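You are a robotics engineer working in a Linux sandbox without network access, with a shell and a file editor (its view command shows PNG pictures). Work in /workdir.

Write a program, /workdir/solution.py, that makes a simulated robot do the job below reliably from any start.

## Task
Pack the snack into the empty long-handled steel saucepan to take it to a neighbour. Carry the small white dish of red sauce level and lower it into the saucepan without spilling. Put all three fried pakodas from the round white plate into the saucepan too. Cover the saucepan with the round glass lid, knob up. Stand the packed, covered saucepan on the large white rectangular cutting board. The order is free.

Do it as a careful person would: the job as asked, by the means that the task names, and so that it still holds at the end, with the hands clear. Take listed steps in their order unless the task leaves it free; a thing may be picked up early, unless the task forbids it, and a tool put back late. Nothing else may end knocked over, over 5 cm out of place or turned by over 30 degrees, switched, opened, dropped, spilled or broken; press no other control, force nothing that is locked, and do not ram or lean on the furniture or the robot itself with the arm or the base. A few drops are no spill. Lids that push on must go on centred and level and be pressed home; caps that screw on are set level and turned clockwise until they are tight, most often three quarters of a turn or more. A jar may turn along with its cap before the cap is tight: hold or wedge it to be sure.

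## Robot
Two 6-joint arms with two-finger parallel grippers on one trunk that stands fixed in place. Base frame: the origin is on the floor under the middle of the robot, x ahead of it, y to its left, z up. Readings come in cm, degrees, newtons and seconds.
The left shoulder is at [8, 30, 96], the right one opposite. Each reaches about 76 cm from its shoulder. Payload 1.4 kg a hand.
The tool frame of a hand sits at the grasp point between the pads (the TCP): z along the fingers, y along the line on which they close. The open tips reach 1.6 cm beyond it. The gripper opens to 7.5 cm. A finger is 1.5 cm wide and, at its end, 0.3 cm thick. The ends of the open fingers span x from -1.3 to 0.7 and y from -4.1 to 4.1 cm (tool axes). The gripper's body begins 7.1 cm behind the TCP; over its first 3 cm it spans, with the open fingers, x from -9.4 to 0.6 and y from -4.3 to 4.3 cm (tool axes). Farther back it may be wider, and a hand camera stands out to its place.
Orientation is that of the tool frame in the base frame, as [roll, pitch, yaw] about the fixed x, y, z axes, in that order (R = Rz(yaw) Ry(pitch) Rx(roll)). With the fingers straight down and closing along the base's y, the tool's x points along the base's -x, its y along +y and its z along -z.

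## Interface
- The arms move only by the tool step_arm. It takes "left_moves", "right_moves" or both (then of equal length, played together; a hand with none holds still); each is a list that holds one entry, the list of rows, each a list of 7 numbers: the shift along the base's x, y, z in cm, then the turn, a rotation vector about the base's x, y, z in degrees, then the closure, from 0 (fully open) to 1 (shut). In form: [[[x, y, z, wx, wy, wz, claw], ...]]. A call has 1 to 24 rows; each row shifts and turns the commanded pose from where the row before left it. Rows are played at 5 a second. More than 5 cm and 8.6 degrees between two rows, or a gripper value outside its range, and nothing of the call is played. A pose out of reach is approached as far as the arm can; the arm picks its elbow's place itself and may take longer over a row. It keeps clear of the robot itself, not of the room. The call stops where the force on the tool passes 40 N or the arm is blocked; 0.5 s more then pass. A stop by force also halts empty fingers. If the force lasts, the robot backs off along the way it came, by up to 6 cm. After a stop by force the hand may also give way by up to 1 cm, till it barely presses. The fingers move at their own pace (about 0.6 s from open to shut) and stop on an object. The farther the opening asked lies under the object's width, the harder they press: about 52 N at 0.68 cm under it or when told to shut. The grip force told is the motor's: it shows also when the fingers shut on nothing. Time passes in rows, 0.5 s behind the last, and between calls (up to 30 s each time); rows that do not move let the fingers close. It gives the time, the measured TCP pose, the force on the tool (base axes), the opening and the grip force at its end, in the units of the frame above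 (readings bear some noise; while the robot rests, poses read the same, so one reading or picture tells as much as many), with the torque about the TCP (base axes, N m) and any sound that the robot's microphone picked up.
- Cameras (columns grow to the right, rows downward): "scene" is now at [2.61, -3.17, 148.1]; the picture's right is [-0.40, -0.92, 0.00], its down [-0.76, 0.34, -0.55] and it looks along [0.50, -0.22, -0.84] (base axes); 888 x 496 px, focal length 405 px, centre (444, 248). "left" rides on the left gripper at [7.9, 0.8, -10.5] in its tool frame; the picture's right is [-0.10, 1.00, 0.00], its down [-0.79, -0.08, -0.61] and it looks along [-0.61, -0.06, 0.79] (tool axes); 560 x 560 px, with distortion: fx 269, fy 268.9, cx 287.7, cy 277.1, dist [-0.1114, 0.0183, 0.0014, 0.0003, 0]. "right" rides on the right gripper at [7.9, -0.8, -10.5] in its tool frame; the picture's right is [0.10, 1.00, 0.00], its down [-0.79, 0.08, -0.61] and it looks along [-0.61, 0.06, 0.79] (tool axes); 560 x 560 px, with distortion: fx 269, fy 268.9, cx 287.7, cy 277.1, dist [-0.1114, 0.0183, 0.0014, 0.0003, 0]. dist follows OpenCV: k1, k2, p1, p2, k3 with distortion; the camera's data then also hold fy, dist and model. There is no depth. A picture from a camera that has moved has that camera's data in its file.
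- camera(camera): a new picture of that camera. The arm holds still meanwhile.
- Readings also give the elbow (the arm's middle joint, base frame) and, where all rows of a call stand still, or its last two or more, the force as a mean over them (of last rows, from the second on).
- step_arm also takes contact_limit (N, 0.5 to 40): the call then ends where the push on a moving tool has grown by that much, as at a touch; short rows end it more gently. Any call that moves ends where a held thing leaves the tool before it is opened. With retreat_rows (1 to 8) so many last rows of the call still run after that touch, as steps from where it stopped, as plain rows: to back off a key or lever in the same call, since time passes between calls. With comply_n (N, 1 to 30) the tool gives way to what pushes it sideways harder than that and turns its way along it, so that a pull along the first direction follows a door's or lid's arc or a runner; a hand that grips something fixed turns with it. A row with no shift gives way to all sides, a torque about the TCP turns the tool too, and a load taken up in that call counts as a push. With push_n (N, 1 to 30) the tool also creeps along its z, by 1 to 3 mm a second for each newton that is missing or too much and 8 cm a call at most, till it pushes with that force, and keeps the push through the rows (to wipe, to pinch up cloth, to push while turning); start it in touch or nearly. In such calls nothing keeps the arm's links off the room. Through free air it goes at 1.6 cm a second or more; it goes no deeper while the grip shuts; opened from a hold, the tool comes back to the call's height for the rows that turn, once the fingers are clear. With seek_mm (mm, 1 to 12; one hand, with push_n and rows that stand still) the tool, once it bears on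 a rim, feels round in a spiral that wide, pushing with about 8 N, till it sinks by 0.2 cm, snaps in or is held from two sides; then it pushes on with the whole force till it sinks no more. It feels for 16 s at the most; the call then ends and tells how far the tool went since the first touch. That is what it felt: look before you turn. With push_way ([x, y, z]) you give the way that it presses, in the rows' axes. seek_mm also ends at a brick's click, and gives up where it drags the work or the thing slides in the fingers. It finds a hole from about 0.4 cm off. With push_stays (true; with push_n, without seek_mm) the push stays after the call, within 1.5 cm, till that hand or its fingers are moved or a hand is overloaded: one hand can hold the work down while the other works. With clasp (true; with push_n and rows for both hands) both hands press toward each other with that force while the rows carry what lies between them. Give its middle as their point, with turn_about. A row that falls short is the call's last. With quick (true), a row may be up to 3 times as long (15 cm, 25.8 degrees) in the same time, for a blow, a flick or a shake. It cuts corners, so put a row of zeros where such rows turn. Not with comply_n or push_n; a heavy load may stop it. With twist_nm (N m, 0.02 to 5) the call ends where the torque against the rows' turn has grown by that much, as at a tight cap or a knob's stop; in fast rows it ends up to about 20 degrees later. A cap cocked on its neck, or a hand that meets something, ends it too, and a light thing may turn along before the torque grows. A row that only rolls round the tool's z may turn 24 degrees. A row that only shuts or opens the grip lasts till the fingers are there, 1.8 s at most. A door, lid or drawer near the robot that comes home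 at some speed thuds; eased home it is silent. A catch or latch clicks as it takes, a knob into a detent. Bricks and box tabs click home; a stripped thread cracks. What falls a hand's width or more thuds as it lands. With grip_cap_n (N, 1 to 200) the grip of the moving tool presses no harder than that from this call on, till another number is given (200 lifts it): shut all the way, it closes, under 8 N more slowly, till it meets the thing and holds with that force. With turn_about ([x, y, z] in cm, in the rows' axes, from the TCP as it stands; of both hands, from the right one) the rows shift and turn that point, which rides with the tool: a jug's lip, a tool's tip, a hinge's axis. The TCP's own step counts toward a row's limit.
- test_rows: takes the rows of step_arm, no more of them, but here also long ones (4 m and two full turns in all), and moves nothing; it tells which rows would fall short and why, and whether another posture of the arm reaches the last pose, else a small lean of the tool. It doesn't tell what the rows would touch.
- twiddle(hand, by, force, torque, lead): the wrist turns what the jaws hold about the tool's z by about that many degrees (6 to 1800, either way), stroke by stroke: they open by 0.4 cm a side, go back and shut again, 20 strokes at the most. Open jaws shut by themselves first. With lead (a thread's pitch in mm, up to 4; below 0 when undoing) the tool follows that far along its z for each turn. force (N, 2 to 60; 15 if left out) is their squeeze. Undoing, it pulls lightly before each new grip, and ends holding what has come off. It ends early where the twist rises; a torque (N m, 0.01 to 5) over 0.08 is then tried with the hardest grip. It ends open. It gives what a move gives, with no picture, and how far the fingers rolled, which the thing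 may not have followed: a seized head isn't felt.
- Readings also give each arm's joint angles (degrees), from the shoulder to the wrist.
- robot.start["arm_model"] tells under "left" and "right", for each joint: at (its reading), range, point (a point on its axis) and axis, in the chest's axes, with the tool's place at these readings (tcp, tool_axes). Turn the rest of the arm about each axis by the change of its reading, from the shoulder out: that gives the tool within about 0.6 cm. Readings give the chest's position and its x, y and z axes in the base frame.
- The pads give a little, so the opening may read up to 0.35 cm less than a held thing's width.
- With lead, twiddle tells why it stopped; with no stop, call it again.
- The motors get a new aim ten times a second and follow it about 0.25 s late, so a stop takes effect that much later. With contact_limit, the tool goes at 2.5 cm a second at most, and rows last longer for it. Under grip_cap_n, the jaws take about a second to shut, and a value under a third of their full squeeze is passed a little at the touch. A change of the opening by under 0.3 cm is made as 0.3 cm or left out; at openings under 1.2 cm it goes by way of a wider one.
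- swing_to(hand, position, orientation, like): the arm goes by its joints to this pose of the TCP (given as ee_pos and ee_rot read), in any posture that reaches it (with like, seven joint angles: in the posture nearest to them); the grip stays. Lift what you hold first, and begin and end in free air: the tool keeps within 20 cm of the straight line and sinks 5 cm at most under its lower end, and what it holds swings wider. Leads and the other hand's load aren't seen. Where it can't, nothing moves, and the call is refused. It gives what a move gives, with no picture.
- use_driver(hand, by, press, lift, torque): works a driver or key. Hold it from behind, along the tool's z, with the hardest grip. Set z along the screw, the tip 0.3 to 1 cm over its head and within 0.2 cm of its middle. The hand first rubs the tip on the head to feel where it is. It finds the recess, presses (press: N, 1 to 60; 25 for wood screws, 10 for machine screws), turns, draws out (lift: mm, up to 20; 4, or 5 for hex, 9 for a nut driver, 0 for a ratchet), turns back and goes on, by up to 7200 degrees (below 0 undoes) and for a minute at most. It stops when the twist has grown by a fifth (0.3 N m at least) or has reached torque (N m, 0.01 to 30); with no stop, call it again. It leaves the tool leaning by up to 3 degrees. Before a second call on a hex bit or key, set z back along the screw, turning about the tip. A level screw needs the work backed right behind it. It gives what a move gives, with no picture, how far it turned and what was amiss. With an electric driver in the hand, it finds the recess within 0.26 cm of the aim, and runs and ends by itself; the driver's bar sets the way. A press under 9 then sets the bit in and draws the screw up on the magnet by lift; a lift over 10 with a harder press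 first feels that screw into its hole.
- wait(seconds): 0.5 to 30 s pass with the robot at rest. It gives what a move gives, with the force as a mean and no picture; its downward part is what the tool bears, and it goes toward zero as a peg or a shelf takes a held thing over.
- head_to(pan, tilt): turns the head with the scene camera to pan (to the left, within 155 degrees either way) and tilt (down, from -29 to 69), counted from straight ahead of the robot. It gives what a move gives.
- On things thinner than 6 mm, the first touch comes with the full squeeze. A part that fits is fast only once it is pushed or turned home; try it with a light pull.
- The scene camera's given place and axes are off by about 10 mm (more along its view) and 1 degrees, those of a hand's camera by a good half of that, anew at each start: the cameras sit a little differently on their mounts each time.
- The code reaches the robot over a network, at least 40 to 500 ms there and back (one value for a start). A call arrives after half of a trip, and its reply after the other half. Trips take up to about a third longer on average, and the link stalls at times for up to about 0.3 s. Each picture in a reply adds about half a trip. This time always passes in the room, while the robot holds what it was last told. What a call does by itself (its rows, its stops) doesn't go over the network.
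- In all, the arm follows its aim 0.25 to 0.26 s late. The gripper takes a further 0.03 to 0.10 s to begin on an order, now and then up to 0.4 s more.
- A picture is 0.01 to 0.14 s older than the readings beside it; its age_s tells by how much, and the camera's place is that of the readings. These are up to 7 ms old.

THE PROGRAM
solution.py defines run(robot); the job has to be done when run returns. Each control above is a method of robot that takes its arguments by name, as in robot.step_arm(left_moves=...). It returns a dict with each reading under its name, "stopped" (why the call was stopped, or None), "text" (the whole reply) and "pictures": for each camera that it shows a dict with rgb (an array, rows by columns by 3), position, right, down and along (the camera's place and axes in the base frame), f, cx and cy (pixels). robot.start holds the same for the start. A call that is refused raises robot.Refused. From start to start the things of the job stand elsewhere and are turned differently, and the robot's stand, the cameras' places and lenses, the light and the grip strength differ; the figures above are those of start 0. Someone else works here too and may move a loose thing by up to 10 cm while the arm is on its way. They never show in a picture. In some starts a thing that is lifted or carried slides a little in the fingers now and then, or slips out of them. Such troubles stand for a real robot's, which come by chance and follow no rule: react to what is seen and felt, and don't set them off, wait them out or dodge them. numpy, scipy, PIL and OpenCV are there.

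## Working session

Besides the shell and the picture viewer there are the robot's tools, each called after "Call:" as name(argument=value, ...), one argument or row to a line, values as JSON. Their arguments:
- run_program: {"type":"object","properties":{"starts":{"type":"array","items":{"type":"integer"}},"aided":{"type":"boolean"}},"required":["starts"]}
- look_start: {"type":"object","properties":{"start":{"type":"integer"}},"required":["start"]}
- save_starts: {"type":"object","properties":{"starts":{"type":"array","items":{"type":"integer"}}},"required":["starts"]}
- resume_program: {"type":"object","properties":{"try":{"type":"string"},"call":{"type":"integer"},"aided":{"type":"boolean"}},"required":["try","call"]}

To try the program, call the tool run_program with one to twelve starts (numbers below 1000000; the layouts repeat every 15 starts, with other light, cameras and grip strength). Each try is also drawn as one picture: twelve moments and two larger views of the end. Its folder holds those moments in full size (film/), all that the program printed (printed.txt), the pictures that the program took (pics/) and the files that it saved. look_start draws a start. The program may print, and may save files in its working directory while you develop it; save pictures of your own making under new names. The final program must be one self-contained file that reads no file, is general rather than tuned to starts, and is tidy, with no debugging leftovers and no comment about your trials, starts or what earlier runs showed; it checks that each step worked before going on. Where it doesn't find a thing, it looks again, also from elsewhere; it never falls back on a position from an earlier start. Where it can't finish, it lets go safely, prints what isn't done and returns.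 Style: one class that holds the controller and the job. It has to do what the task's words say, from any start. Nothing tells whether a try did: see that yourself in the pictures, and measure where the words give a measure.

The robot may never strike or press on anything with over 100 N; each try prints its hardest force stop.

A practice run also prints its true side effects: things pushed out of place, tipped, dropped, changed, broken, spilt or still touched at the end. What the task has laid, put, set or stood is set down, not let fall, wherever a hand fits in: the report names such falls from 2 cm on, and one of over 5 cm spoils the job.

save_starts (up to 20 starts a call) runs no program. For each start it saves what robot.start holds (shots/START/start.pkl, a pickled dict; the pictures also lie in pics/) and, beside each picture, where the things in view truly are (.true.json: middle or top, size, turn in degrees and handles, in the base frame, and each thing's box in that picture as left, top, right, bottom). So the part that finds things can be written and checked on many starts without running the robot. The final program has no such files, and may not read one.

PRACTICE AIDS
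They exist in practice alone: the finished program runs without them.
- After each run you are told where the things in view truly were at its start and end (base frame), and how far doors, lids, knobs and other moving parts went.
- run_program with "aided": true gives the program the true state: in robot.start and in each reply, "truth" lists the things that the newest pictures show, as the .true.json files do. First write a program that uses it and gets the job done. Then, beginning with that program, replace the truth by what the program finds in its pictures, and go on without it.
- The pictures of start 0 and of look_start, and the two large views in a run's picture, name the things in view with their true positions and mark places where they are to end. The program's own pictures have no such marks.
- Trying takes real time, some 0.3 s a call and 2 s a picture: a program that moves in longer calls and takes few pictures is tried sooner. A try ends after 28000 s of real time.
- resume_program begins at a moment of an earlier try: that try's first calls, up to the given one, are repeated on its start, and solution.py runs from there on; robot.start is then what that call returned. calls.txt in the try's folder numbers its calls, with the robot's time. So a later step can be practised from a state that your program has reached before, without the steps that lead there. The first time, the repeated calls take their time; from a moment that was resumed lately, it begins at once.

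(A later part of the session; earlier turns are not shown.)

```bash
cd /workdir/dev; cat p1a_geom.py; cat p2_core.py | head -250
```

```text
"""Pack the sauce dish and the pakodas into the saucepan, stand it on the board and cover it.

Lengths are in cm and angles in radians unless a name or a comment says otherwise.
"""
from types import SimpleNamespace

import cv2
import numpy as np
from scipy.fft import fft2, ifft2, next_fast_len
from scipy.ndimage import gaussian_filter1d, map_coordinates, maximum_filter
from scipy.optimize import least_squares
from scipy.spatial.transform import Rotation

HANDS = ("left", "right")
SIDE = {"left": 1, "right": -1}
JOINTS = [0, 1, 3, 4, 5, 6]
UP = np.array([0.0, 0.0, 1.0])
DOWNWARD = np.diag([-1.0, 1.0, -1.0])
DEG = np.pi / 180

# Radius of each round thing's rim and the rim's height over its foot.
RIMS = {"pan": (8.92, 9.55), "dish": (4.27, 2.95), "plate": (9.96, 1.9), "lid": (9.0, 1.0), "board": (13.0, 1.1)}
DISH_INSIDE, DISH_FOOT, SAUCE_RADIUS, SAUCE_DEPTH = 3.86, 2.3, 3.57, 1.15
COUNTER_HEIGHT = 87.0
BOARD_SIZE = np.array([26.0, 38.0])
PAN_INSIDE, PAN_FLOOR, HANDLE_END = 8.0, 0.35, 25.5
# Distances along the handle from the middle of the saucepan, and its depth under the rim there.
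HANDLE_PROFILE = (10, 14, 19, 25), (1.8, 1.1, 0.85, 0.1)
PLATE_FLOOR = 0.6
PAKODA_RADIUS, PAKODA_MIDDLE = 1.7, 1.25
BATTER = 0.12
PAKODA_IN_HAND = np.array([0.03, 0.0, 0.6])
PAKODAS = 3
KNOB_OVER_RIM, GLASS_RADIUS, LID_ON_PAN = 4.1, 7.9, 8.6
# A lid that misses its seat rides up on that side: by this many centimetres per radian of tilt.
MISS_PER_TILT = 9.7

# How a wall is pinched: its radius at the fingertips, their greatest depth under the rim, the depth
# at which the inner finger bears, and how far the rim stands out over the outer fingertip.
PINCHES = {"dish": SimpleNamespace(radius=3.9, depth=1.0, bearing=0.1, flare=0.18),
           "pan": SimpleNamespace(radius=8.1, depth=4.1, bearing=0.8, flare=0.58)}
# For each grip: the opening and the height of the approach, the squeeze (N), the openings at which
# the thing counts as held, how far the jaws open to let go, the way per row of a carry, the height
# of the first lift, how closely the loaded arm is steered, how far the thing may slide in the
# fingers, and the room it wants round it.
GRIPS = {"dish": SimpleNamespace(gap=2.2, height=2.8, force=60, widths=(0.1, 0.9), parting=1.3, pace=1.3,
                                 hover=2.3, within=0.4, slide=1.2, room=1.0),
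         "pan": SimpleNamespace(gap=4.0, height=5.7, force=60, widths=(0.4, 1.4), parting=2.6, pace=1.3,
                                hover=4.0, within=1.0, slide=3.4, room=2.5),
         "lid": SimpleNamespace(gap=7.0, height=3.0, force=60, widths=(3.3, 4.5), parting=2.8, pace=2.0,
                                hover=2.0, within=0.3, slide=2.0, room=1.0),
         "pakoda": SimpleNamespace(gap=5.4, height=3.5, force=3, widths=(1.9, 4.6), parting=0.8, pace=2.5,
                                   hover=2.5, within=0.4, slide=1.4)}
PACKING_DISTANCE = 48.0
MOST_SETBACKS = 16
# Words by which a stop tells that a load moved in the fingers, or that the arm stalled.
SHIFTED, STALLED = "left the tool", "blocked"
TURNS = np.arange(-120, 121, 8) * DEG

# Sections through a finger: tool z, tool x of its slanted edge, and its thickness.
FINGER = np.array([[1.6, -0.9, 0.3], [0, -2.4, 0.65], [-1.8, -4.1, 1.3], [-2.8, -5.3, 1.7],
                   [-3.6, -6.6, 2.05], [-4.6, -9.4, 2.45], [-6.4, -9.4, 2.7]])
FINGERTIP, FINGER_LENGTH = np.array([0.7, 0.0, 1.6]), 8.7
# Corners of the left hand's fingers in the tool frame with the jaws shut, and the way each
# moves as they open: the two tips, the two outer heels and the end of the rack.
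FINGER_CORNERS = np.array([[0.65, 0.17, 1.6], [0.65, -0.17, 1.6], [0.41, 2.53, -6.6],
                           [0.73, -2.39, -6.08], [0.64, -3.39, -6.36]])
FINGER_SIDES = np.array([1, -1, 1, -1, 1])

# Layout of the estimated state: joint offsets, the head camera's error, the counter's height,
# the places of the things, and the part of a hand's pose error that is new in every picture.
STATE = {"left": np.arange(0, 6), "right": np.arange(6, 12), "scene": np.arange(12, 18),
         "counter": np.arange(18, 19), "pan": np.arange(19, 21), "dish": np.arange(21, 23),
         "plate": np.arange(23, 25), "lid": np.arange(25, 27), "play": np.arange(27, 33),
         "board": np.arange(33, 36)}
STATE_SIZE = 36
PLAY = np.array([0.15, 0.15, 0.2, 0.5 * DEG, 0.5 * DEG, 0.3 * DEG])


class Setback(Exception):
    """A step went wrong in a way that may be put right by looking again and repeating it."""


def needed(plan, name):
    if plan is None:
        raise Setback(f"there is no way to carry the {name} to its place")
    return plan


# ---------------------------------------------------------------------------- geometry

def grid(*ranges):
    return [part.ravel() for part in np.meshgrid(*ranges, indexing="ij")]


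def degrees(first, last, step):
    return np.arange(first, last + step / 2, step) * DEG


def turn(vectors):
    """Rotation matrices of rotation vectors."""
    vectors = np.asarray(vectors, float)
    if vectors.ndim == 1:
        return cv2.Rodrigues(vectors)[0]
    return Rotation.from_rotvec(vectors.reshape(-1, 3)).as_matrix().reshape(vectors.shape + (3,))


def turns(axes, *angles):
    """Rotation matrices of turns about these axes, each carried along by the turns before it."""
    angles = np.stack(np.broadcast_arrays(*angles), -1)
    return Rotation.from_euler(axes, angles.reshape(-1, 3)).as_matrix().reshape(angles.shape + (3,))


def turn_between(start, end):
    """Rotation vectors, in base axes, that take orientations to others."""
    change = end @ np.swapaxes(start, -1, -2)
    return Rotation.from_matrix(change.reshape(-1, 3, 3)).as_rotvec().reshape(change.shape[:-1])


def nearest_rotation(matrix):
    u, _, vt = np.linalg.svd(np.asarray(matrix, float))
    return u @ vt


def heading(angle):
    return np.stack([np.cos(angle), np.sin(angle), np.zeros(np.shape(angle))], -1)


def bearing(vector):
    return np.arctan2(vector[..., 1], vector[..., 0])


def wrap(angle):
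    return (angle + np.pi) % (2 * np.pi) - np.pi


def flat(vector):
    return np.hypot(vector[..., 0], vector[..., 1])


def length(vector):
    return np.linalg.norm(vector, axis=-1)


def at_height(point, z):
    return np.array([point[0], point[1], z])


def placed(points, position, rot):
    """Points of a body at one pose or at many."""
    return position[..., None, :] + points @ np.swapaxes(rot, -1, -2)


def leaning(azimuth, tilt, roll=0.0):
    """Tool orientation: fingers down, rolled about the vertical, then leaned toward an azimuth."""
    return turns("ZYZ", azimuth, -tilt, roll) @ DOWNWARD


def carried(position, rot, start, end, angle):
    """The tool pose after what it holds has gone from one place to another, turning about the vertical."""
    spin = turns("ZYZ", angle, 0, 0)
    return end + (spin @ (position - start)[..., None])[..., 0], spin @ rot


def between(positions, rots, steps):
    """Poses along paths that run straight from key pose to key pose."""
    if steps == 1 or positions.shape[1] == 1:
        return positions, rots
    shares = np.arange(steps)[:, None] / steps
    inner = positions[:, :-1, None] + shares * np.diff(positions, axis=1)[:, :, None]
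    turned = turn(shares * turn_between(rots[:, :-1], rots[:, 1:])[:, :, None]) @ rots[:, :-1, None]
    return (np.hstack([inner.reshape(len(rots), -1, 3), positions[:, -1:]]),
            np.hstack([turned.reshape(len(rots), -1, 3, 3), rots[:, -1:]]))


def straight_rows(start, end, pace):
    """Rows of shifts and turns (degrees) from one pose to another, slower at both ends."""
    way = np.r_[end[0] - start[0], turn_between(start[1], end[1]) / DEG]
    count = max(length(way[:3]) / pace, length(way[3:]) / min(3.5 * pace, 8.0))
    speeds = np.ones(1) if count < 0.7 else np.r_[0.4, np.ones(int(np.ceil(count - 0.8))), 0.4]
    return list(np.outer(speeds / speeds.sum(), way)) if count > 0.02 else []


def circle(radius, count=72):
    return radius * heading(np.linspace(0, 2 * np.pi, count, endpoint=False))


def pinch_pose(name, rim, azimuth, side, tilt):
    """The tool pose that pinches the left (side 1) or right (-1) wall of a vessel, with the
    fingers flat on the wall and leaning toward an azimuth."""
    pinch = PINCHES[name]
    depth = np.minimum(pinch.depth, FINGER_LENGTH * np.cos(tilt) - 1.4)
    rise, width = depth - pinch.bearing, FINGERTIP[0] - FINGER[0, 1]
    front = np.minimum(rise / np.tan(tilt),
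                       width * np.cos(tilt) + (rise - width * np.sin(tilt)) * np.tan(43 * DEG - tilt))
    ahead = np.asarray((rise * np.tan(tilt) - front) / 2)[..., None] * heading(azimuth)
    rot = turns("ZXY", azimuth, -side * np.arctan(pinch.flare / depth), -tilt) @ DOWNWARD
    tip = rim + pinch.radius * heading(azimuth + side * np.pi / 2) + ahead - np.multiply.outer(depth, UP)
    return tip - rot @ FINGERTIP, rot


# ---------------------------------------------------------------------------- arms

def read_arm(model, chest):
    axes = np.array(model["axis"], float)[JOINTS]
    axes /= length(axes)[:, None]
    points = np.array(model["point"])[JOINTS] + chest
    tcp, tool = np.array(model["tcp"]) + chest, nearest_rotation(np.array(model["tool_axes"]).T)
    wrist = points[5] + axes[5] * ((points[4] - points[5]) @ axes[5])
    return SimpleNamespace(at=np.array(model["at"])[JOINTS] * DEG, limits=np.array(model["range"])[JOINTS] * DEG,
                           points=points, axes=axes, tcp=tcp, tool=tool, wrist=(tcp - wrist) @ tool,
                           links=length(np.diff([*points[1:4], wrist], axis=0)))


def forward(arm, joints):
    """Tool position, tool orientation, Jacobian and the joints' places at these joint angles."""
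    rot, shift, axes, points = np.eye(3), np.zeros(3), [], []
    for axis, point, angle in zip(arm.axes, arm.points, joints - arm.at):
        axes.append(rot @ axis)
        points.append(rot @ point + shift)
        rot = rot @ turn(axis * angle)
        shift = points[-1] - rot @ point
    tcp = rot @ arm.tcp + shift
    return tcp, rot @ arm.tool, np.hstack([np.cross(axes, tcp - np.array(points)), axes]).T, points


def inverse(arm, position, rot, joints):
    """Joint angles nearest to a tool pose, and by how much they miss it."""
    scale = np.array([1, 1, 1, 20, 20, 20.0])
    for _ in range(40):
        tcp, tool, jacobian, _ = forward(arm, joints)
        miss = scale * np.r_[position - tcp, turn_between(tool, rot)]
        if length(miss) < 0.01:
            break
        jacobian = jacobian * scale[:, None]
        step = np.linalg.solve(jacobian.T @ jacobian + np.eye(6), jacobian.T @ miss)
        moved = np.clip(joints + step * min(1, 0.5 / np.abs(step).max()), *arm.limits.T)
        if np.abs(moved - joints).max() < 1e-4:
            break
        joints = moved
    return joints, length(miss)


def posture(arm, position, rot):
    """For tool poses: the distance from shoulder to wrist, and the wrist's pitch, yaw and roll."""
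    upper, fore, short = arm.links
    wrist = position - rot @ arm.wrist - arm.points[0]
    out = heading(bearing(wrist))
    along = rot[..., 2]
    lean = np.arctan2((along * out).sum(-1), -along[..., 2])
    shoulder = arm.points[1] - arm.points[0]
    ahead = flat(wrist) - flat(shoulder) - short * np.sin(lean)
    above = wrist[..., 2] - shoulder[2] + short * np.cos(lean)
    span = np.hypot(ahead, above)
    slope = np.arctan2(above, ahead) - np.arccos(np.clip((fore ** 2 + span ** 2 - upper ** 2) / (2 * fore * span), -1, 1))
    across = out * np.cos(lean)[..., None] + UP * np.sin(lean)[..., None]
    return (span, slope - lean, np.arcsin(np.clip(np.cross(out, along)[..., 2], -1, 1)),
            np.arccos(np.clip(-(rot[..., 0] * across).sum(-1), -1, 1)))


def reach_to_spare(arm, offsets, position, rot):
    """How far tool poses lie inside the range in which the arm moves steadily, with the elbow
    well bent and the wrist off its stops; 5 degrees at the wrist count as a centimetre."""
    upper, fore, _ = arm.links
    span, pitch, yaw, roll = posture(arm, position, rot)
    known_span, known_pitch = posture(arm, arm.tcp, arm.tool)[:2]
    known_bend = np.arccos((known_span ** 2 - upper ** 2 - fore ** 2) / (2 * upper * fore))
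    least_bend = max(known_bend - arm.at[2] + offsets[2] + 37 * DEG, 16 * DEG)
    longest = np.sqrt(upper ** 2 + fore ** 2 + 2 * upper * fore * np.cos(least_bend))
    pitch = pitch - known_pitch + arm.at[3] - offsets[3]
    wrist = np.min([arm.limits[3, 1] - np.abs(pitch), 75 * DEG - np.abs(yaw), arm.limits[5, 1] - 3 * DEG - roll], axis=0)
    return np.min([longest - span, span - 24, wrist / (5 * DEG) - 1], axis=0)


# ---------------------------------------------------------------------------- clearance

def spaced(first, last, spacing):
    return np.linspace(first, last, int(np.ceil(abs(last - first) / spacing)) + 1)


def hand_points(gap, mount, spacing):
    """Points on the outside of the fingers, the gripper's body and its camera, in the tool frame."""
    points = []
    for z in np.r_[spaced(1.6, -4.6, spacing), -6.4]:
        edge, thick = (np.interp(-z, -FINGER[:, 0], FINGER[:, k]) for k in (1, 2))
        for x in spaced(FINGERTIP[0], edge, spacing):
            y = gap / 2 + (thick if z < -4.5 else np.interp(x, [edge, edge / 2], [min(thick, 0.6), thick]))
            points += [[x, y, z], [x, -y, z]]
    points += [[x, y, -7.1] for x in spaced(-9.4, 0.6, spacing) for y in (-4.3, 4.3)]
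    points += [[x, y, z] for x, z in ((-9.4, -6.4), (0.6, -7.1), (-1.3, -16)) for y in spaced(-4.3, 4.3, spacing)]
    points += [[x, 0, -11.5] for x in spaced(-1, 7, spacing)]
    camera = np.stack(grid([-1.3, 0, 1.3], [-1.3, 1.3], [0, -1.3, -2.6]), 1) @ mount.axes + mount.position
    return np.vstack([points, camera])


def fingertip_rise(points, rots, margin):
    """How much higher than usual a hand must be at a pakoda to keep a margin over the floor."""
    return np.maximum(margin - PAKODA_MIDDLE - ((points - PAKODA_IN_HAND) @ rots[:, 2].T).min(axis=0), 0)


def thing_points(name, handle=0.0):
    """Points on the outside of a thing, from the middle of its rim or, for a pakoda, from its own."""
    if name == "pakoda":
        return np.vstack([circle(PAKODA_RADIUS, 12), -PAKODA_MIDDLE * UP])
    radius, height = RIMS[name]
    points = np.vstack([circle(radius, 24), circle(DISH_FOOT if name == "dish" else 8.2, 24) - height * UP])
    if name == "pan":
        points = np.vstack([points, np.outer(spaced(11, HANDLE_END, 2), heading(handle)) - 1.5 * UP])
    return points


def upright(middle, radius, top, hollow=-np.inf, end=None):
    """An obstacle that stands on the counter: a disc, a ring, or a bar from its middle to an end."""
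    return SimpleNamespace(middle=middle[:2], radius=radius, top=top, hollow=hollow,
                           run=None if end is None else (end - middle)[:2])


def clearance(points, obstacles, enough=3.5):
    """The least distance of a body's points from the obstacles; negative where they overlap."""
    def radial(x, y):
        x, y = x - float(thing.middle[0]), y - float(thing.middle[1])
        if thing.run is not None:
            run_x, run_y = map(float, thing.run)
            share = np.clip((x * run_x + y * run_y) / (run_x ** 2 + run_y ** 2), 0, 1)
            x, y = x - share * run_x, y - share * run_y
        return np.sqrt(x * x + y * y)

    x, y, z = np.moveaxis(points.reshape(-1, *points.shape[-2:]), 2, 0).astype(np.float32, order="C")
    middle_x, middle_y, lowest = x.mean(axis=1), y.mean(axis=1), z.min(axis=1)
    size = np.sqrt((x - middle_x[:, None]) ** 2 + (y - middle_y[:, None]) ** 2).max(axis=1)
    least = np.full(len(x), enough)
    for thing in obstacles:
        near = np.maximum(radial(middle_x, middle_y) - size - thing.radius, lowest - thing.top) < least
        if near.any():
            away, over = radial(x[near], y[near]), z[near] - float(thing.top)
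            aside = np.maximum(thing.hollow - away, away - thing.radius)
            distance = np.sqrt(np.maximum(aside, 0) ** 2 + np.maximum(over, 0) ** 2) + np.minimum(np.maximum(aside, over), 0)
            least[near] = np.minimum(least[near], distance.min(axis=1))
    return least.reshape(points.shape[:-2])


class SnackPacker:
    """The controller of both arms and the job that they do."""

    def __init__(self, robot):
        self.robot = robot
        self.reading = robot.start
        chest = np.array(robot.start["chest position"], float)
        self.arm = {hand: read_arm(robot.start["arm_model"][hand], chest) for hand in HANDS}
        self.claw = dict.fromkeys(HANDS, 0.0)
        self.mount = {}
        self.base = dict.fromkeys(RIMS, 0.0)
        self.tilt = dict.fromkeys(GRIPS, np.zeros(3))
        self.handle = 0.0
        self.loose, self.packed, self.lookalikes, self.delivered = [], [], None, 0
        self.held = self.head = None
        self.way_out = dict.fromkeys(HANDS, ())
        self.state = np.zeros(STATE_SIZE)
        self.state[STATE["counter"]] = COUNTER_HEIGHT
        self.cov = np.eye(STATE_SIZE)
        self.forget("scene", [0.8, 0.8, 1.5, DEG, DEG, DEG])
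        self.forget("counter", 0.5)
        for name in RIMS:
            self.forget(name, 30.0)
        for hand in HANDS:
            arm = self.arm[hand]
            working = inverse(arm, arm.points[1] + [46, 0, 0], leaning(0, 25 * DEG), arm.at)[0]
            shift = forward(arm, working)[2][:3] / 0.5
            self.cov[np.ix_(STATE[hand], STATE[hand])] = np.linalg.inv(np.eye(6) / (3.5 * DEG) ** 2 + shift.T @ shift)

    # ------------------------------------------------------------------------ estimates

    def forget(self, name, spread):
        """Make a part of the state as uncertain as given, and independent of the rest."""
        index = STATE[name]
        self.cov[index, :] = self.cov[:, index] = 0
        self.cov[index, index] = np.square(spread)

    def known(self, name):
        return bool(self.cov[STATE[name][0], STATE[name][0]] < 10 ** 2)

    @property
    def counter(self):
        return self.state[STATE["counter"]][0]

    def rim(self, name, state=None):
        """The middle of a thing's rim."""
        state = self.state if state is None else state
        return np.r_[state[STATE[name][:2]], state[STATE["counter"]] + self.base[name] + RIMS[name][1]]

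    @property
    def pan_floor(self):
        return self.counter + self.base["pan"] + PAN_FLOOR

    @property
    def covered(self):
        return self.base["lid"] > LID_ON_PAN - 1

    def lid_seat(self):
        return self.resting("lid", self.rim("pan"), self.base["pan"] + LID_ON_PAN)[0]

    def as_it_lies(self, name, positions, rots):
        """Tool poses meant for a level thing, tipped along with it."""
        tipped, middle = turn(self.tilt[name]), self.place_of(name)
        return middle + (positions - middle) @ tipped.T, tipped @ rots

    def place_of(self, name):
        """The middle of a thing's rim, or of the pakoda whose turn it is."""
        return self.loose[0] if name == "pakoda" else self.rim(name)

    def board_axes(self):
        """The directions of the board's depth, away from the robot, and of its width."""
        yaw = self.state[STATE["board"]][2]
        return heading(yaw), heading(yaw + np.pi / 2)

    def on_board(self, points):
        """How far points lie inside the board's edges."""
        return (BOARD_SIZE / 2 - np.abs((points - self.rim("board")) @ np.array(self.board_axes()).T)).min(axis=-1)

    def in_pan(self, point):
        return bool(flat(point - self.rim("pan")) < PAN_INSIDE - 1)

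    def support(self, name, place):
        """The height over the counter of what bears a thing at a place."""
        if name == "lid" and flat(place - self.rim("pan")) < 5:
            return self.base["pan"] + LID_ON_PAN
        if name in ("dish", "pakoda") and self.in_pan(place):
            return self.base["pan"] + PAN_FLOOR
        if name in ("dish", "pakoda") and flat(place - self.rim("plate")) < RIMS["plate"][0]:
            return self.base["plate"] + PLATE_FLOOR
        return RIMS["board"][1] if name != "board" and self.known("board") and self.on_board(place) > 0 else 0.0

    def pakoda_level(self, place):
        """The middle of a pakoda that lies at a place."""
        return at_height(place, self.counter + self.support("pakoda", place) + PAKODA_MIDDLE)

    def note_move(self, name, was, place, angle=0.0):
        """Bring the estimates up to date with the move of a thing and of what lies in it or on it."""
        def borne(point):
            return name in ("pan", "plate") and flat(point - was) < RIMS[name][0] - 1

        def along(point):
            return carried(point, np.eye(3), was, place, angle)[0]

        if name == "pakoda":
            self.loose.pop(0)
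            (self.packed if self.in_pan(place) else self.loose).append(self.pakoda_level(place))
            return
        self.state[STATE[name][:2]] = place[:2]
        self.base[name], self.tilt[name] = self.support(name, place), np.zeros(3)
        for other in ("dish", "lid"):
            if borne(self.rim(other)) and self.base[other] > 0:
                self.note_move(other, self.rim(other), along(self.rim(other)))
                self.forget(other, 0.6)
        for places in (self.loose, self.packed):
            places[:] = [self.pakoda_level(along(point)) if borne(point) else point for point in places]
        if name == "pan":
            self.handle = wrap(self.handle + angle)

    def joints(self, hand):
        return np.array(self.reading[hand + "_joint angles"])[JOINTS] * DEG

    def read_pose(self, hand):
        return (np.array(self.reading[hand + "_ee_pos"], float),
                Rotation.from_euler("xyz", self.reading[hand + "_ee_rot"], degrees=True).as_matrix())

    def exact_joints(self, hand):
        """The joint readings, refined by the finer reading of the tool's pose."""
        return inverse(self.arm[hand], *self.read_pose(hand), self.joints(hand))[0]

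    def pose(self, hand):
        """The tool's true pose as far as it is known."""
        return forward(self.arm[hand], self.exact_joints(hand) + self.state[STATE[hand]])[:2]

    def in_reach(self, points):
        """Whether points lie in the arms' reach and not among the things behind the board's middle."""
        behind = ((points - self.rim("board")) @ self.board_axes()[0] > 2) & (self.on_board(points) < -1)
        near = np.min([flat(points - arm.points[1]) for arm in self.arm.values()], axis=0) < 78
        return near & ~(behind & self.known("board"))

    def gap(self, hand):
        return self.reading[hand + "_finger_gap"]

    # ------------------------------------------------------------------------ seeing

    def picture(self, camera):
        view = read_picture(self.robot.camera(camera=camera)["pictures"][camera])
        view.camera, view.given = camera, (view.position, view.axes)
        if camera in self.mount:
            view.joints = self.exact_joints(camera)
            view.hidden = self.gripper_mask(camera)
        if camera in self.mount or camera == "scene":
            self.forget("play", PLAY)
            self.state[STATE["play"]] = 0
            view.position, view.axes = self.camera_pose(view, self.state)
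        hidden = np.zeros(view.grey.shape, np.uint8)
        for shape in self.own_shapes(camera):
            points = (shape - view.position) @ view.axes.T
            if points[:, 2].max() > 0.5:
                pixels = np.clip(to_pixels(view, points[points[:, 2] > 0.5]), -3000, 3000).astype(np.int32)
                cv2.fillConvexPoly(hidden, cv2.convexHull(pixels), 1)
        view.hidden = view.hidden | (cv2.dilate(hidden, np.ones((7, 7))) > 0)
        return view

    def own_shapes(self, camera):
        """Clouds of points round what the robot itself puts in a camera's way."""
        shapes = [placed(self.held.points, *self.pose(self.held.hand))] if self.held else []
        ball = np.vstack([circle(1, 8) @ np.roll(np.eye(3), k, axis=0) for k in range(3)])
        for hand in self.mount if camera == "scene" else ():
            tcp, tool, _, joints = forward(self.arm[hand], self.exact_joints(hand) + self.state[STATE[hand]])
            body, lens = tcp + tool @ [-3, 0, -8], tcp + tool @ self.mount[hand].position
            links = [(joints[1], joints[2], 6), (joints[2], joints[3], 5), (joints[3], body, 5),
                     (body, tcp + tool @ [-1, 0, -2], 4), (tcp - 12 * tool[:, 2], lens, 1.8)]
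            shapes += [np.vstack([start + radius * ball, end + radius * ball]) for start, end, radius in links]
        return shapes

    def camera_pose(self, view, state):
        error = state[STATE[view.camera]]
        if view.camera == "scene":
            position, axes = view.given
            return position + error[:3] @ axes, turn(error[3:]) @ axes
        tcp, tool = forward(self.arm[view.camera], view.joints + error)[:2]
        play, mount = state[STATE["play"]], self.mount[view.camera]
        tool = turn(play[3:]) @ tool
        return tcp + play[:3] + tool @ mount.position, mount.axes @ tool.T

    def gripper_mask(self, hand):
        """The pixels that the hand's own gripper hides at its present opening."""
        masks = self.mount[hand].masks
        nearest = min(masks, key=lambda gap: abs(gap - self.gap(hand)))
        width = 5 + 2 * int(12 * abs(nearest - self.gap(hand)))
        return cv2.dilate(masks[nearest], np.ones((5, width))) > 0

    def calibrate_mount(self, hand):
        """Fit the hand camera's mount to a picture of the open fingers; tell whether it fits well."""
        view = self.picture(hand)
        tcp, tool = self.read_pose(hand)
        position, axes = view.given
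        mount = fit_mount(view, SIDE[hand], self.gap(hand), (position - tcp) @ tool, axes @ tool)
        mount.masks = {self.gap(hand): gripper_outline(view)[0]}
        mount.view = view
        view.hidden = cv2.dilate(mount.masks[self.gap(hand)], np.ones((15, 15))) > 0
        self.mount[hand] = mount
        return mount.good

    def candidates(self, view, name, near, within):
        """Values of a thing's state at which its outline shows in a picture, the best first."""
        middle, cell = at_height(near, self.rim(name)[2]), 0.5 if name == "board" else 0.25
        if name == "board":
            shapes = [(silhouette(name, np.zeros(3), yaw), [yaw]) for yaw in degrees(-85, 90, 5)]
        else:
            middle -= SAUCE_DEPTH * UP * (name == "dish")
            radius = SAUCE_RADIUS - 0.2 if name == "dish" else RIMS[name][0]
            shapes = [(circle(radius * scale, 144), []) for scale in (0.92, 0.96, 1.0, 1.04, 1.08)]
        plan = plan_view(view, name, middle, within + flat(shapes[-1][0]).max() + 2, cell)
        responses = outline_responses(plan, [outline for outline, _ in shapes])
        response = responses.max(axis=0) * (flat(plan.points - middle) < within) * (self.in_reach(plan.points) | (name == "board"))
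        return [np.r_[plan.points[cell][:2], shapes[responses[:, cell[0], cell[1]].argmax()][1]]
                for cell in peaks(response, int(2 / plan.cell), 0.08)[:40] if looks_like(view, name, plan.points[cell])]

    def outline(self, view, name, state):
        """A thing's outline in a camera's axes, if the state is as given."""
        position, axes = self.camera_pose(view, state)
        eye = position - self.rim(name, state)
        return (silhouette(name, eye, *state[STATE[name][2:]]) - eye) @ axes.T

    def fit_thing(self, view, name, guess, mean, cov, spans=None):
        spans = spans or ((6, 4, 3, 2) if view.camera == "scene" else (12, 8, 5, 3, 3))
        free = np.r_[STATE[view.camera], STATE["counter"], STATE[name], STATE["play"][:6 * (view.camera in HANDS)]]
        return fit_outline(view, name, lambda state: self.outline(view, name, state), guess, mean, cov, free, spans)

    def fit_in_place(self, view, name, guess=None, spans=None):
        """Fit a thing's outline, taking it to be where it was."""
        index, cov = STATE[name][:2], self.cov.copy()
        cov[index, index] += 0.1 ** 2
        return self.fit_thing(view, name, self.state if guess is None else guess, self.state, cov, spans)

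    def search(self, view, name, near, within):
        """The best fit of a thing's outline anywhere near a place in a picture, or None."""
        index = STATE[name]
        loose = self.cov.copy()
        loose[index, :] = loose[:, index] = 0
        loose[index, index] = 100.0

        def fit_from(place):
            guess = self.state.copy()
            guess[index] = place
            return self.fit_thing(view, name, guess, guess, loose)

        def good(fit):
            position, axes = self.camera_pose(view, fit.state)
```

```bash
cd /workdir/dev; sed -n 250,400p p2_core.py; cat p3_move.py
```

```text
            position, axes = self.camera_pose(view, fit.state)
            fitted = SimpleNamespace(**{**vars(view), "position": position, "axes": axes})
            return fit.support > 0.4 and fit.match > 0.58 and looks_like(fitted, name, self.rim(name, fit.state))

        fits = [fit_from(place) for place in self.candidates(view, name, near, within)[:4]]
        best = max(fits, key=lambda fit: fit.support, default=None)
        if best and best.match < 0.8:
            fits += [fit_from(best.state[index] + np.pad(nudge[:2], (0, len(index) - 2))) for nudge in circle(0.8, 5)]
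        return max(filter(good, fits), key=lambda fit: fit.support, default=None)

    def sight(self, view, name, near=None, within=13.0):
        """Find a thing in a picture and update all estimates with it. At the place where the
        thing was, a part of its outline will do; elsewhere most of it has to show.

        Gives the middle of its rim as it lies relative to that camera, or None if it isn't seen.
        """
        index, was = STATE[name], self.rim(name)
        fit, moved = self.fit_in_place(view, name), False
        if not self.known(name) or fit.match < 0.8 or fit.support < 0.5:
            other = self.search(view, name, was if near is None else near, within)
            if other and not (self.known(name) and other.support < fit.support + 0.1 and fit.match > 0.6):
                jump = other.state[index] - self.state[index]
                spread = (other.cov + self.cov)[np.ix_(index, index)]
                moved = flat(jump) > 3 or jump @ np.linalg.solve(spread, jump) > 3.5 * len(index)
                fit = other if moved else self.fit_in_place(view, name, other.state, (3, 3))
            elif not self.known(name) or fit.support < 0.11 or fit.match < max(0.45, 0.9 - 1.5 * fit.support):
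                return None
            elif fit.support < 0.33 or fit.match < 0.55:
                return was
        self.state, self.cov = fit.state, fit.cov
        if moved and name == "lid" and self.covered:
            shift, self.state[index] = self.rim(name) - was, was[:2]
            self.note_move("pan", self.rim("pan"), self.rim("pan") + shift)
        elif moved:
            self.note_move(name, was, self.rim(name))
        view.position, view.axes = self.camera_pose(view, self.state)
        return self.as_felt(view, self.rim(name))

    def as_felt(self, view, point):
        """Where to send the tool for a point seen in a picture: the hand's play is taken out."""
        if view.camera == "scene":
            return point
        state = self.state.copy()
        state[STATE["play"]] = 0
        position, axes = self.camera_pose(view, state)
        return position + (view.axes @ (point - view.position)) @ axes

    def in_view(self, view, eyes, axes, points):
        """Which points a camera shows from one pose or from many, with the saucepan's wall in the way."""
        rays = points - eyes[..., None, :]
        seen = visible(view, to_pixels(view, rays @ np.swapaxes(axes, -1, -2)))
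        pan = self.rim("pan")
        to_rim = np.clip((points[:, 2] + 0.5 - pan[2]) / np.minimum(rays[..., 2], -0.1), 0, 1)[..., None]
        inside = [flat(points - share * to_rim * rays - pan) < 8.4 for share in np.linspace(0, 1, 5)]
        return seen & (np.all(inside, axis=0) | ~np.any(inside, axis=0))

    def see_pakodas(self, view, known, middle, radius):
        """The pakodas that a picture shows round a point, and those known ones that it can't show."""
        found = [self.as_felt(view, place) for place in find_pakodas(view, middle, radius)]
        return found + [place for place in known if all(flat(place - other) > 2.5 for other in found) and
                        (flat(place - middle) > radius or
                         not self.in_view(view, view.position, view.axes, place + circle(1.3, 6)).all())]

    def see_loose(self, view):
        """Find the pakodas on the plate and, while some are missing, those that lie astray. What
        looked like a pakoda elsewhere at the very first look is left alone."""
        plate = self.pakoda_level(self.rim("plate"))
        self.loose = self.see_pakodas(view, [], plate, 9.0)
        around = self.see_pakodas(view, [], plate - PLATE_FLOOR * UP, 36.0)
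        if self.lookalikes is None:
            self.lookalikes = [place for place in around if flat(place - plate) > RIMS["plate"][0] + 1]
        for place in around:
            if (len(self.loose) + len(self.packed) < PAKODAS and self.in_reach(place)
                    and flat(place - self.rim("pan")) > RIMS["pan"][0]
                    and self.in_view(view, view.position, view.axes, place[None]).all()
                    and all(flat(place - other) > 3 for other in self.lookalikes + self.loose)):
                self.loose.append(self.pakoda_level(place))

    def sight_cover(self, view):
        """Find how the lid lies on the saucepan. Its tilt tells where the saucepan is beneath it."""
        fit = fit_band(view, "lid", self.lid_seat())
        if fit.support < 0.5:
            return None
        place, (rise, *tilt) = self.as_felt(view, self.lid_seat() + fit.state[:3]), fit.state[2:]
        self.state[STATE["lid"]], self.base["lid"] = place[:2], self.base["pan"] + LID_ON_PAN + max(rise, 0)
        self.tilt["lid"] = np.r_[tilt, 0] * (length(tilt) + max(rise, 0) * 4 * DEG > 3.4 * DEG)
        if self.tilt["lid"].any():
            miss = np.cross(UP, self.tilt["lid"]) * max(MISS_PER_TILT, 1 / length(tilt))
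            self.state[STATE["pan"]] = (place - miss)[:2]
        return self.rim("lid")

    def sight_dish(self, view):
        """Find the dish by its sauce or, where that lies askew, by its rim, which also shows how it leans."""
        self.note_move("dish", self.rim("dish"), self.rim("dish"))
        fit = fit_band(view, "dish", self.rim("dish")) if self.fit_in_place(view, "dish").match < 0.8 else None
        if fit is None or fit.support < 0.6:
            return self.sight(view, "dish")
        place, tilt = self.as_felt(view, self.rim("dish") + fit.state[:3]), fit.state[3:]
        self.state[STATE["dish"]], self.tilt["dish"] = place[:2], np.r_[tilt, 0] * (length(tilt) > 4 * DEG)
        self.base["dish"] += DISH_FOOT * length(self.tilt["dish"])
        return at_height(place, self.rim("dish")[2])

    def find(self, view, name):
        """Where a picture shows a thing, at or near the place where it was; None if it doesn't."""
        if name == "lid" and self.covered and view.camera in HANDS:
            return self.sight_cover(view)
        if name == "dish" and view.camera in HANDS:
            return self.sight_dish(view)
        if name != "pakoda":
            return self.sight(view, name)
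        was = self.loose[0]
        found = self.see_pakodas(view, [], was, 3.0)
        if not found:
            return None
        self.loose[0] = min(found, key=lambda place: flat(place - was))
        return self.loose[0]

    def sight_all(self, view, first):
        """Find one thing in a picture, then refine the estimates with the others that it shows
        well; gives the place of the first."""
        place = self.find(view, first)
        for name in [name for name in RIMS if name != first and not (self.covered and name in ("pan", "lid"))]:
            eye = view.position - self.rim(name)
            outline = self.rim(name) + silhouette(name, eye, *self.state[STATE[name][2:]])
            if length(eye) < min(45, 2 * eye[2]) and self.in_view(view, view.position, view.axes, outline).mean() > 0.75:
                fit = self.fit_in_place(view, name)
                if fit.match > 0.8 and fit.support > 0.5:
                    self.state, self.cov = fit.state, fit.cov
        return place
    # ------------------------------------------------------------------------ planning

    def obstacles(self, *left_out):
        """All that the hands must keep clear of, but for the named parts."""
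        def pakodas(places):
            return [upright(place, PAKODA_RADIUS, place[2] + PAKODA_MIDDLE) for place in places]

        pan, plate, lid, board = (self.rim(name) for name in ("pan", "plate", "lid", "board"))
        deep, wide = self.board_axes()
        things = {
            "counter": [upright(np.zeros(3), 300, self.counter)],
            "robot": [upright(np.array([0, -28, 0]), 12, 150, end=np.array([0, 28, 0]))],
            "clutter": [upright(board + 40 * deep - 90 * wide, 30, self.counter + 8.5, end=board + 40 * deep + 90 * wide)],
            "board": [upright(board - 15 * wide + part * deep, 5, board[2], end=board + 15 * wide + part * deep)
                      for part in (-8.2, 0, 8.2)],
            "plate": [upright(plate, RIMS["plate"][0], plate[2], hollow=8.0)],
            "dish": [upright(self.rim("dish"), RIMS["dish"][0], self.rim("dish")[2])],
            "lid": [upright(lid, RIMS["lid"][0], lid[2] + 1), upright(lid, 6, lid[2] + 2.4)],
            "knob": [upright(lid, 2, lid[2] + KNOB_OVER_RIM + 0.7)],
            "pan": [upright(pan, RIMS["pan"][0], pan[2], hollow=PAN_INSIDE)],
            "handle": [upright(pan + 10.5 * heading(self.handle), 1.4, pan[2], end=pan + HANDLE_END * heading(self.handle))],
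            "floors": [upright(plate, 8.0, self.counter + PLATE_FLOOR - 0.5), upright(pan, 8.0, self.pan_floor - 0.5)],
            "pakoda": pakodas(self.loose[:1]), "others": pakodas(self.loose[1:]), "packed": pakodas(self.packed)}
        return [thing for name, parts in things.items() if name not in left_out for thing in parts]

    def parts(self, name):
        """The obstacles that go along when a thing is carried."""
        if name == "pan":
            return ("pan", "handle", "packed") + ("dish",) * self.in_pan(self.rim("dish"))
        return ("lid", "knob") if name == "lid" else (name,)

    def spare(self, hand, positions, rots):
        return reach_to_spare(self.arm[hand], self.state[STATE[hand]], positions, rots)

    def rate(self, hand, keys, liking, body, obstacles, wanted, least=0.0, overreach=-1.3):
        """Scores of many paths through key poses: the liking for each, less what it lacks in reach
        and in wanted clearance. One that is out of reach, too tight or not among the better ones
        scores -inf."""
        positions = np.stack([np.broadcast_to(position, (len(liking), 3)) for position, _ in keys], 1)
        rots = np.stack([np.broadcast_to(rot, (len(liking), 3, 3)) for _, rot in keys], 1)

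        def strain(spare):
            return np.where(spare > overreach, 1.5 * np.maximum(0.8 - spare, 0) ** 2, np.inf)

        scores = liking - strain(self.spare(hand, positions, rots).min(axis=1))
        for count, steps in ((5000, 1), (400, 5)):
            best = np.argsort(-scores)[:min(count, np.isfinite(scores).sum())]
            scores = np.full(len(liking), -np.inf)
            for first in range(0, len(best), 100):
                part = best[first:first + 100]
                poses = between(positions[part], rots[part], steps)
                room = clearance(placed(body, *poses), obstacles)
                lack = np.maximum(wanted - room, 0) ** 2
                score = liking[part] - 4 * lack.mean(axis=1) - 4 * lack.max(axis=1)
                score -= strain(self.spare(hand, *poses).min(axis=1))
                scores[part] = np.where(room.min(axis=1) > least, score, -np.inf)
        return scores

    def body(self, hand, gap, spacing=2.0):
        points = hand_points(gap, self.mount[hand], spacing)
        return np.vstack([points, self.held.points]) if self.held else points

    def radial(self, hand, point):
        return bearing(point - self.arm[hand].points[0])

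    def distance(self, hand, point):
        return flat(point - self.arm[hand].points[1])

    # ------------------------------------------------------------------------ moving

    def play(self, rows, **options):
        """Play each hand's rows together; tell why they were stopped, if they were."""
        count = max(len(part) for part in rows.values())
        rows = {hand: [[*map(float, row), self.claw[hand]] for row in list(part) + [np.zeros(6)] * (count - len(part))]
                for hand, part in rows.items()}
        for first in range(0, count, 24):
            moves = {hand + "_moves": [part[first:first + 24]] for hand, part in rows.items()}
            self.reading = self.robot.step_arm(**moves, **options)
            stopped = self.reading["stopped"] or ""
            if self.held:
                self.follow_hold(rows.get(self.held.hand, [])[first:first + 24], stopped)
            if stopped:
                break
        return stopped

    def follow_hold(self, rows, stopped):
        """Keep track of the pose commanded to the loaded hand, and notice if the load is gone.
        A load that only shifts in the fingers stops the arm just as one that falls out."""
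        held, grip = self.held, GRIPS[self.held.name]
        for row in np.array(rows):
            held.aim = held.aim[0] + row[:3], turn(row[3:6] * DEG) @ held.aim[1]
        if stopped:
            held.aim = self.read_pose(held.hand)
        if SHIFTED in stopped and self.gap(held.hand) > grip.widths[0]:
            self.set_gap(held.hand, 0, grip.force)
            held.width = self.gap(held.hand)
        if self.gap(held.hand) < grip.widths[0]:
            tcp, tool = self.pose(held.hand)
            self.way_out[held.hand] = self.way_out[held.hand] or [(tcp + 3 * UP, tool)]
            self.note_release()
            raise Setback(f"the {held.name} slipped out of the fingers")

    def note_release(self):
        """What was held now lies below where the hand had it."""
        held, self.held = self.held, None
        tcp, tool = self.pose(held.hand)
        place = tcp + tool @ held.middle
        angle = turn_between(held.grasp.rots[0], tool)[2]
        self.note_move(held.name, held.grasp.middle, place, angle)
        if held.name != "pakoda":
            self.forget(held.name, 0.6)

    def as_read(self, hand, position, rot):
        """The pose that the arm reads when the tool truly is at a pose."""
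        arm, offsets = self.arm[hand], self.state[STATE[hand]]
        seed = np.array([arm.axes[0, 2] * self.radial(hand, position), 0.4, 1.2, 0.8, np.pi / 2, 0.0])
        joints, miss = inverse(SimpleNamespace(**{**vars(arm), "at": arm.at - offsets}), position, rot, seed)
        if miss > 1.5:
            raise Setback(f"the {hand} hand can't reach {np.round(position).tolist()}")
        return forward(arm, joints)[:2]

    def rows_through(self, hand, keys, pace):
        """Rows that take the tool straight from pose to pose, easing off at each."""
        poses = [self.read_pose(hand)] + [self.as_read(hand, *key) for key in keys]
        return [row for start, end in zip(poses, poses[1:]) for row in straight_rows(start, end, pace)] + [np.zeros(6)]

    def move(self, hand, position, rot, pace=1.5, within=0.3):
        """Move the tool straight to a pose and correct what the soft joints leave over. A loaded
        arm that stalls below the pose tries again. Gives the distance by which it stays short."""
        corrected = 0.0
        for count in range(8):
            stopped = self.play({hand: self.rows_through(hand, [(position, rot)], pace)})
            tcp, tool = self.pose(hand)
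            miss = max(length(position - tcp), 0.2 * length(turn_between(tool, rot)) / DEG)
            corrected += miss
            harmless = SHIFTED in stopped or (STALLED in stopped and self.held and tcp[2] < position[2])
            if miss < within or (stopped and not harmless) or (count > 2 and corrected > 3):
                break
        return length(position - tcp)

    def withdraw(self, hand):
        """Leave a narrow place by the way on which the hand came in."""
        keys, self.way_out[hand] = self.way_out[hand], ()
        if keys:
            self.play({hand: self.rows_through(hand, keys, 1.2)})

    def travel(self, hand, position, rot):
        """Take the tool to a pose through free air: up and back, across, then out and down."""
        self.withdraw(hand)
        here, now = self.pose(hand)
        level = bool(self.held) and self.held.name != "pakoda"
        rises, backs = [0, 2.5, 5, 8, 11, 14], [0, 3, 7]
        up, back, end_up, end_back, flip = grid(rises, backs, rises, backs, [0] if level else [0, 1])
        first = here + np.outer(up, UP) - np.outer(back, heading(self.radial(hand, here)))
        last = position + np.outer(end_up, UP) - np.outer(end_back, heading(self.radial(hand, position)))
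        halfway = turn(turn_between(now, rot) / 2) @ now @ turns("ZYZ", flip * np.pi, 0, 0)
        middle = (first + last) / 2
        bulge = np.maximum(np.minimum(self.distance(hand, first), self.distance(hand, last)) - 3 - self.distance(hand, middle), 0)
        middle += bulge[:, None] * heading(self.radial(hand, middle))
        keys = [(here, now), (first, now), (middle, halfway), (last, rot), (position, rot)]
        way = length(first - here) + length(last - first) + length(position - last)
        body = self.body(hand, max(self.gap(hand), 7.5 * (1 - self.claw[hand])))
        obstacles = self.obstacles(*self.parts(self.held.name) if self.held else ())
        ends = np.array([here, position]), np.array([now, rot])
        least = min(*clearance(placed(body, *ends), obstacles), 0.2) - 0.3
        liking = -0.04 * way - 3 * flip - 0.1 * (up + end_up) * level - 0.1 * (np.sign(up + back) + np.sign(end_up + end_back))
        scores = self.rate(hand, keys, liking, body, obstacles, 2.5, least, overreach=min(*self.spare(hand, *ends), -1) - 0.3)
        best = scores.argmax()
        if np.isinf(scores[best]):
            raise Setback(f"the {hand} hand has no free way")
        keys = [(first[best], now)] + [(middle[best], halfway[best])] * bool(flip[best] or bulge[best])
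        keys += [(last[best], rot), (position, rot)]
        stopped = self.play({hand: self.rows_through(hand, keys, GRIPS[self.held.name].pace if self.held else 4.0)})
        if SHIFTED in stopped:
            self.travel(hand, position, rot)
        elif stopped:
            raise Setback(f"the {hand} hand was stopped on its way: {stopped}")

    def move_both(self, poses):
        return self.play({hand: self.rows_through(hand, [pose], 4.0) for hand, pose in poses.items()})

    def set_gap(self, hand, gap, force=200):
        """Open or close the jaws to a width, pressing no harder than a force."""
        self.claw[hand] = float(np.clip(1 - gap / 7.5, 0, 1))
        for _ in range(4):
            before = self.gap(hand)
            self.play({hand: [np.zeros(6)] * 3}, grip_cap_n=force)
            if force > 8 or abs(self.gap(hand) - before) < 0.06:
                break

    def park_pose(self, hand):
        side = SIDE[hand]
        return np.array([20.0, side * 54.0, self.counter + 19]), leaning(side * 55 * DEG, 30 * DEG)

    def park(self, *hands):
        for hand in hands:
            if length(self.pose(hand)[0] - self.park_pose(hand)[0]) > 5:
                self.travel(hand, *self.park_pose(hand))
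```

```bash
cd /workdir/dev; cat p4_look.py
```

```text
    # ------------------------------------------------------------------------ looking round

    def prepare(self):
        """Raise the hands, fit each hand camera's mount against the bright wall, and clear the view."""
        starts = {hand: self.pose(hand)[0] for hand in HANDS}
        self.move_both({hand: (at_height(start, self.counter + 16), leaning(self.radial(hand, start), 25 * DEG))
                        for hand, start in starts.items()})
        waiting = HANDS
        for azimuth, tilt in ((0, 105), (0, 120), (25, 110), (-15, 95)):
            self.move_both({hand: (np.array([40.0, SIDE[hand] * 32.0, self.counter + 32]),
                                   leaning(SIDE[hand] * azimuth * DEG, tilt * DEG)) for hand in waiting})
            waiting = [hand for hand in waiting if not self.calibrate_mount(hand)]
            if not waiting:
                break
        for gap in (4.5, 2.5, 0.4):
            self.claw = dict.fromkeys(HANDS, 1 - gap / 7.5)
            self.play({hand: [np.zeros(6)] * 3 for hand in HANDS})
            for hand in HANDS:
                self.mount[hand].masks[self.gap(hand)] = gripper_outline(self.picture(hand))[0]
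        self.claw = dict.fromkeys(HANDS, 0.0)
        self.move_both({hand: self.park_pose(hand) for hand in HANDS})

    def survey(self):
        """Find everything with the head camera, turning the head where something doesn't show."""
        missing = ["board", "plate", "pan", "dish", "lid"]
        as_before = 0.15 * self.known("pan") * (np.abs(wrap(degrees(0, 359, 1) - self.handle)) < 25 * DEG)
        for pan, tilt in ((-8, 52), (-20, 47), (10, 56), (-35, 55)):
            if (pan, tilt) != self.head:
                self.head, self.reading = (pan, tilt), self.robot.head_to(pan=pan, tilt=tilt)
            view = self.picture("scene")
            for name in list(missing):
                if self.shut_in(name) or self.sight_anywhere(view, name):
                    missing.remove(name)
                    if name == "pan" and not self.shut_in(name):
                        self.note_handle(view, as_before)
                    if name == "plate":
                        plate_view = view
            if not missing:
                self.see_loose(plate_view)
                return view
        raise Setback("nowhere in view: " + ", ".join(missing))

    def sight_anywhere(self, view, name):
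        """Look for a thing near its last place, then all over the counter, then on the saucepan."""
        if self.known(name) and self.sight(view, name) is not None:
            return True
        last = self.base[name]
        for self.base[name] in (0.0, self.base["pan"] + LID_ON_PAN)[:1 + (name == "lid")]:
            if self.sight(view, name, np.array([52.0, -10.0]), 60) is not None:
                return True
        self.base[name] = last
        return False

    def shut_in(self, name):
        """Whether the saucepan's wall or its lid hides a thing from the head."""
        if name == "dish":
            return self.known(name) and self.in_pan(self.rim(name))
        return name == "pan" and self.covered

    def note_handle(self, view, earlier):
        """Take the handle to point where a picture and earlier scores together say."""
        self.handle = wrap((handle_scores(view, self.rim("pan")) + earlier).argmax() * DEG)

    def look(self, hand, points, rots):
        """Take a picture from where the hand camera sees points best, with the tool turned much
        like one of the given orientations."""
        mount, middle = self.mount[hand], points.mean(axis=0)
        which, untilt, swing, rise, distance = grid(np.arange(len(rots)), degrees(0, 30, 10), degrees(-20, 20, 20),
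                                                    degrees(25, 85, 10), [15, 19, 23, 28, 34])
        rots = turn(untilt[:, None] * heading(bearing(rots[which, :, 2]) + np.pi / 2)) @ rots[which]
        axes = mount.axes @ np.swapaxes(rots, 1, 2)
        eyes = middle + distance[:, None] * (np.outer(np.sin(rise), UP)
                                             - np.cos(rise)[:, None] * heading(bearing(axes[:, 2]) + swing))
        positions = eyes - rots @ mount.position
        liking = (12 * self.in_view(mount.view, eyes, axes, points).mean(axis=1) - 0.06 * distance - 1.5 * untilt
                  + 2.5 * np.minimum(rise, 55 * DEG) - 0.3 * length(turn_between(self.pose(hand)[1], rots)))
        scores = self.rate(hand, [(positions, rots)], liking, self.body(hand, 7.5), self.obstacles(), 3.0, 1.0)
        if np.isinf(scores.max()):
            raise Setback(f"the {hand} hand has no place to look from")
        self.travel(hand, positions[scores.argmax()], rots[scores.argmax()])
        return self.picture(hand)

    def look_at(self, hand, name, rot=None, roll=0.0):
        """Find a thing with a hand camera, from other sides too if need be; gives the picture."""
        for swing in (0, 25 * DEG, -25 * DEG):
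            middle = self.place_of(name)
            facing = leaning(self.radial(hand, middle) + swing, 40 * DEG, roll) if rot is None or swing else rot
            view = self.look(hand, middle + circle(3.0 if name == "pakoda" else RIMS[name][0] + 1.5, 16), facing[None])
            place = self.sight_all(view, name)
            if place is not None and name == "pan" and flat(place - middle) > 3.5:
                break
            if place is not None:
                return view
        raise Setback(f"the {name} isn't where it was")

    def calibrate(self):
        """Learn the offsets of each arm's joints from views of the same things in unlike postures."""
        scores = 0
        for hand, nearest in (("left", "plate"), ("right", "lid")):
            for name, roll in ((nearest, -60), (nearest, 60), ("pan", 0)):
                view = self.look_at(hand, name, roll=SIDE[hand] * roll * DEG)
                scores = scores + handle_scores(view, self.rim("pan"))
            self.park(hand)
        self.note_handle(self.survey(), scores)

    def look_into_pan(self, hand):
        """Find the saucepan and the pakodas in it."""
        floor = at_height(self.rim("pan"), self.pan_floor + PAKODA_MIDDLE)
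        points = np.vstack([floor + circle(6.0, 20), floor + circle(3.0, 8), self.rim("pan") + circle(9.5, 10)])
        view = self.look(hand, points, leaning(self.radial(hand, floor), 30 * DEG, degrees(-100, 100, 25)))
        if self.sight(view, "pan") is None or flat(self.rim("pan") - floor) > 2.5:
            raise Setback("the saucepan isn't where it was")
        self.packed = self.see_pakodas(view, self.packed, self.pakoda_level(self.rim("pan")), 6.8)
        return view

    def check_place(self, hand, name):
        """Where a thing is now, by the hand camera or else by the head; None if neither shows it.
        At the lid's knob the hand camera sits too low to tell. The head is the coarser one, so
        only a clear move counts."""
        was = self.place_of(name)
        if "lid" not in (name, self.held and self.held.name):
            place = self.find(self.picture(hand), name)
            if place is not None or name == "pakoda":
                return place
        before = self.state.copy(), self.cov.copy(), dict(self.base), dict(self.tilt)
        place = self.find(self.picture("scene"), name)
        if place is not None and flat(place - was) < (3.0 if self.covered and name == "lid" else 1.5):
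            (self.state, self.cov, self.base, self.tilt), place = before, was
        return place
```

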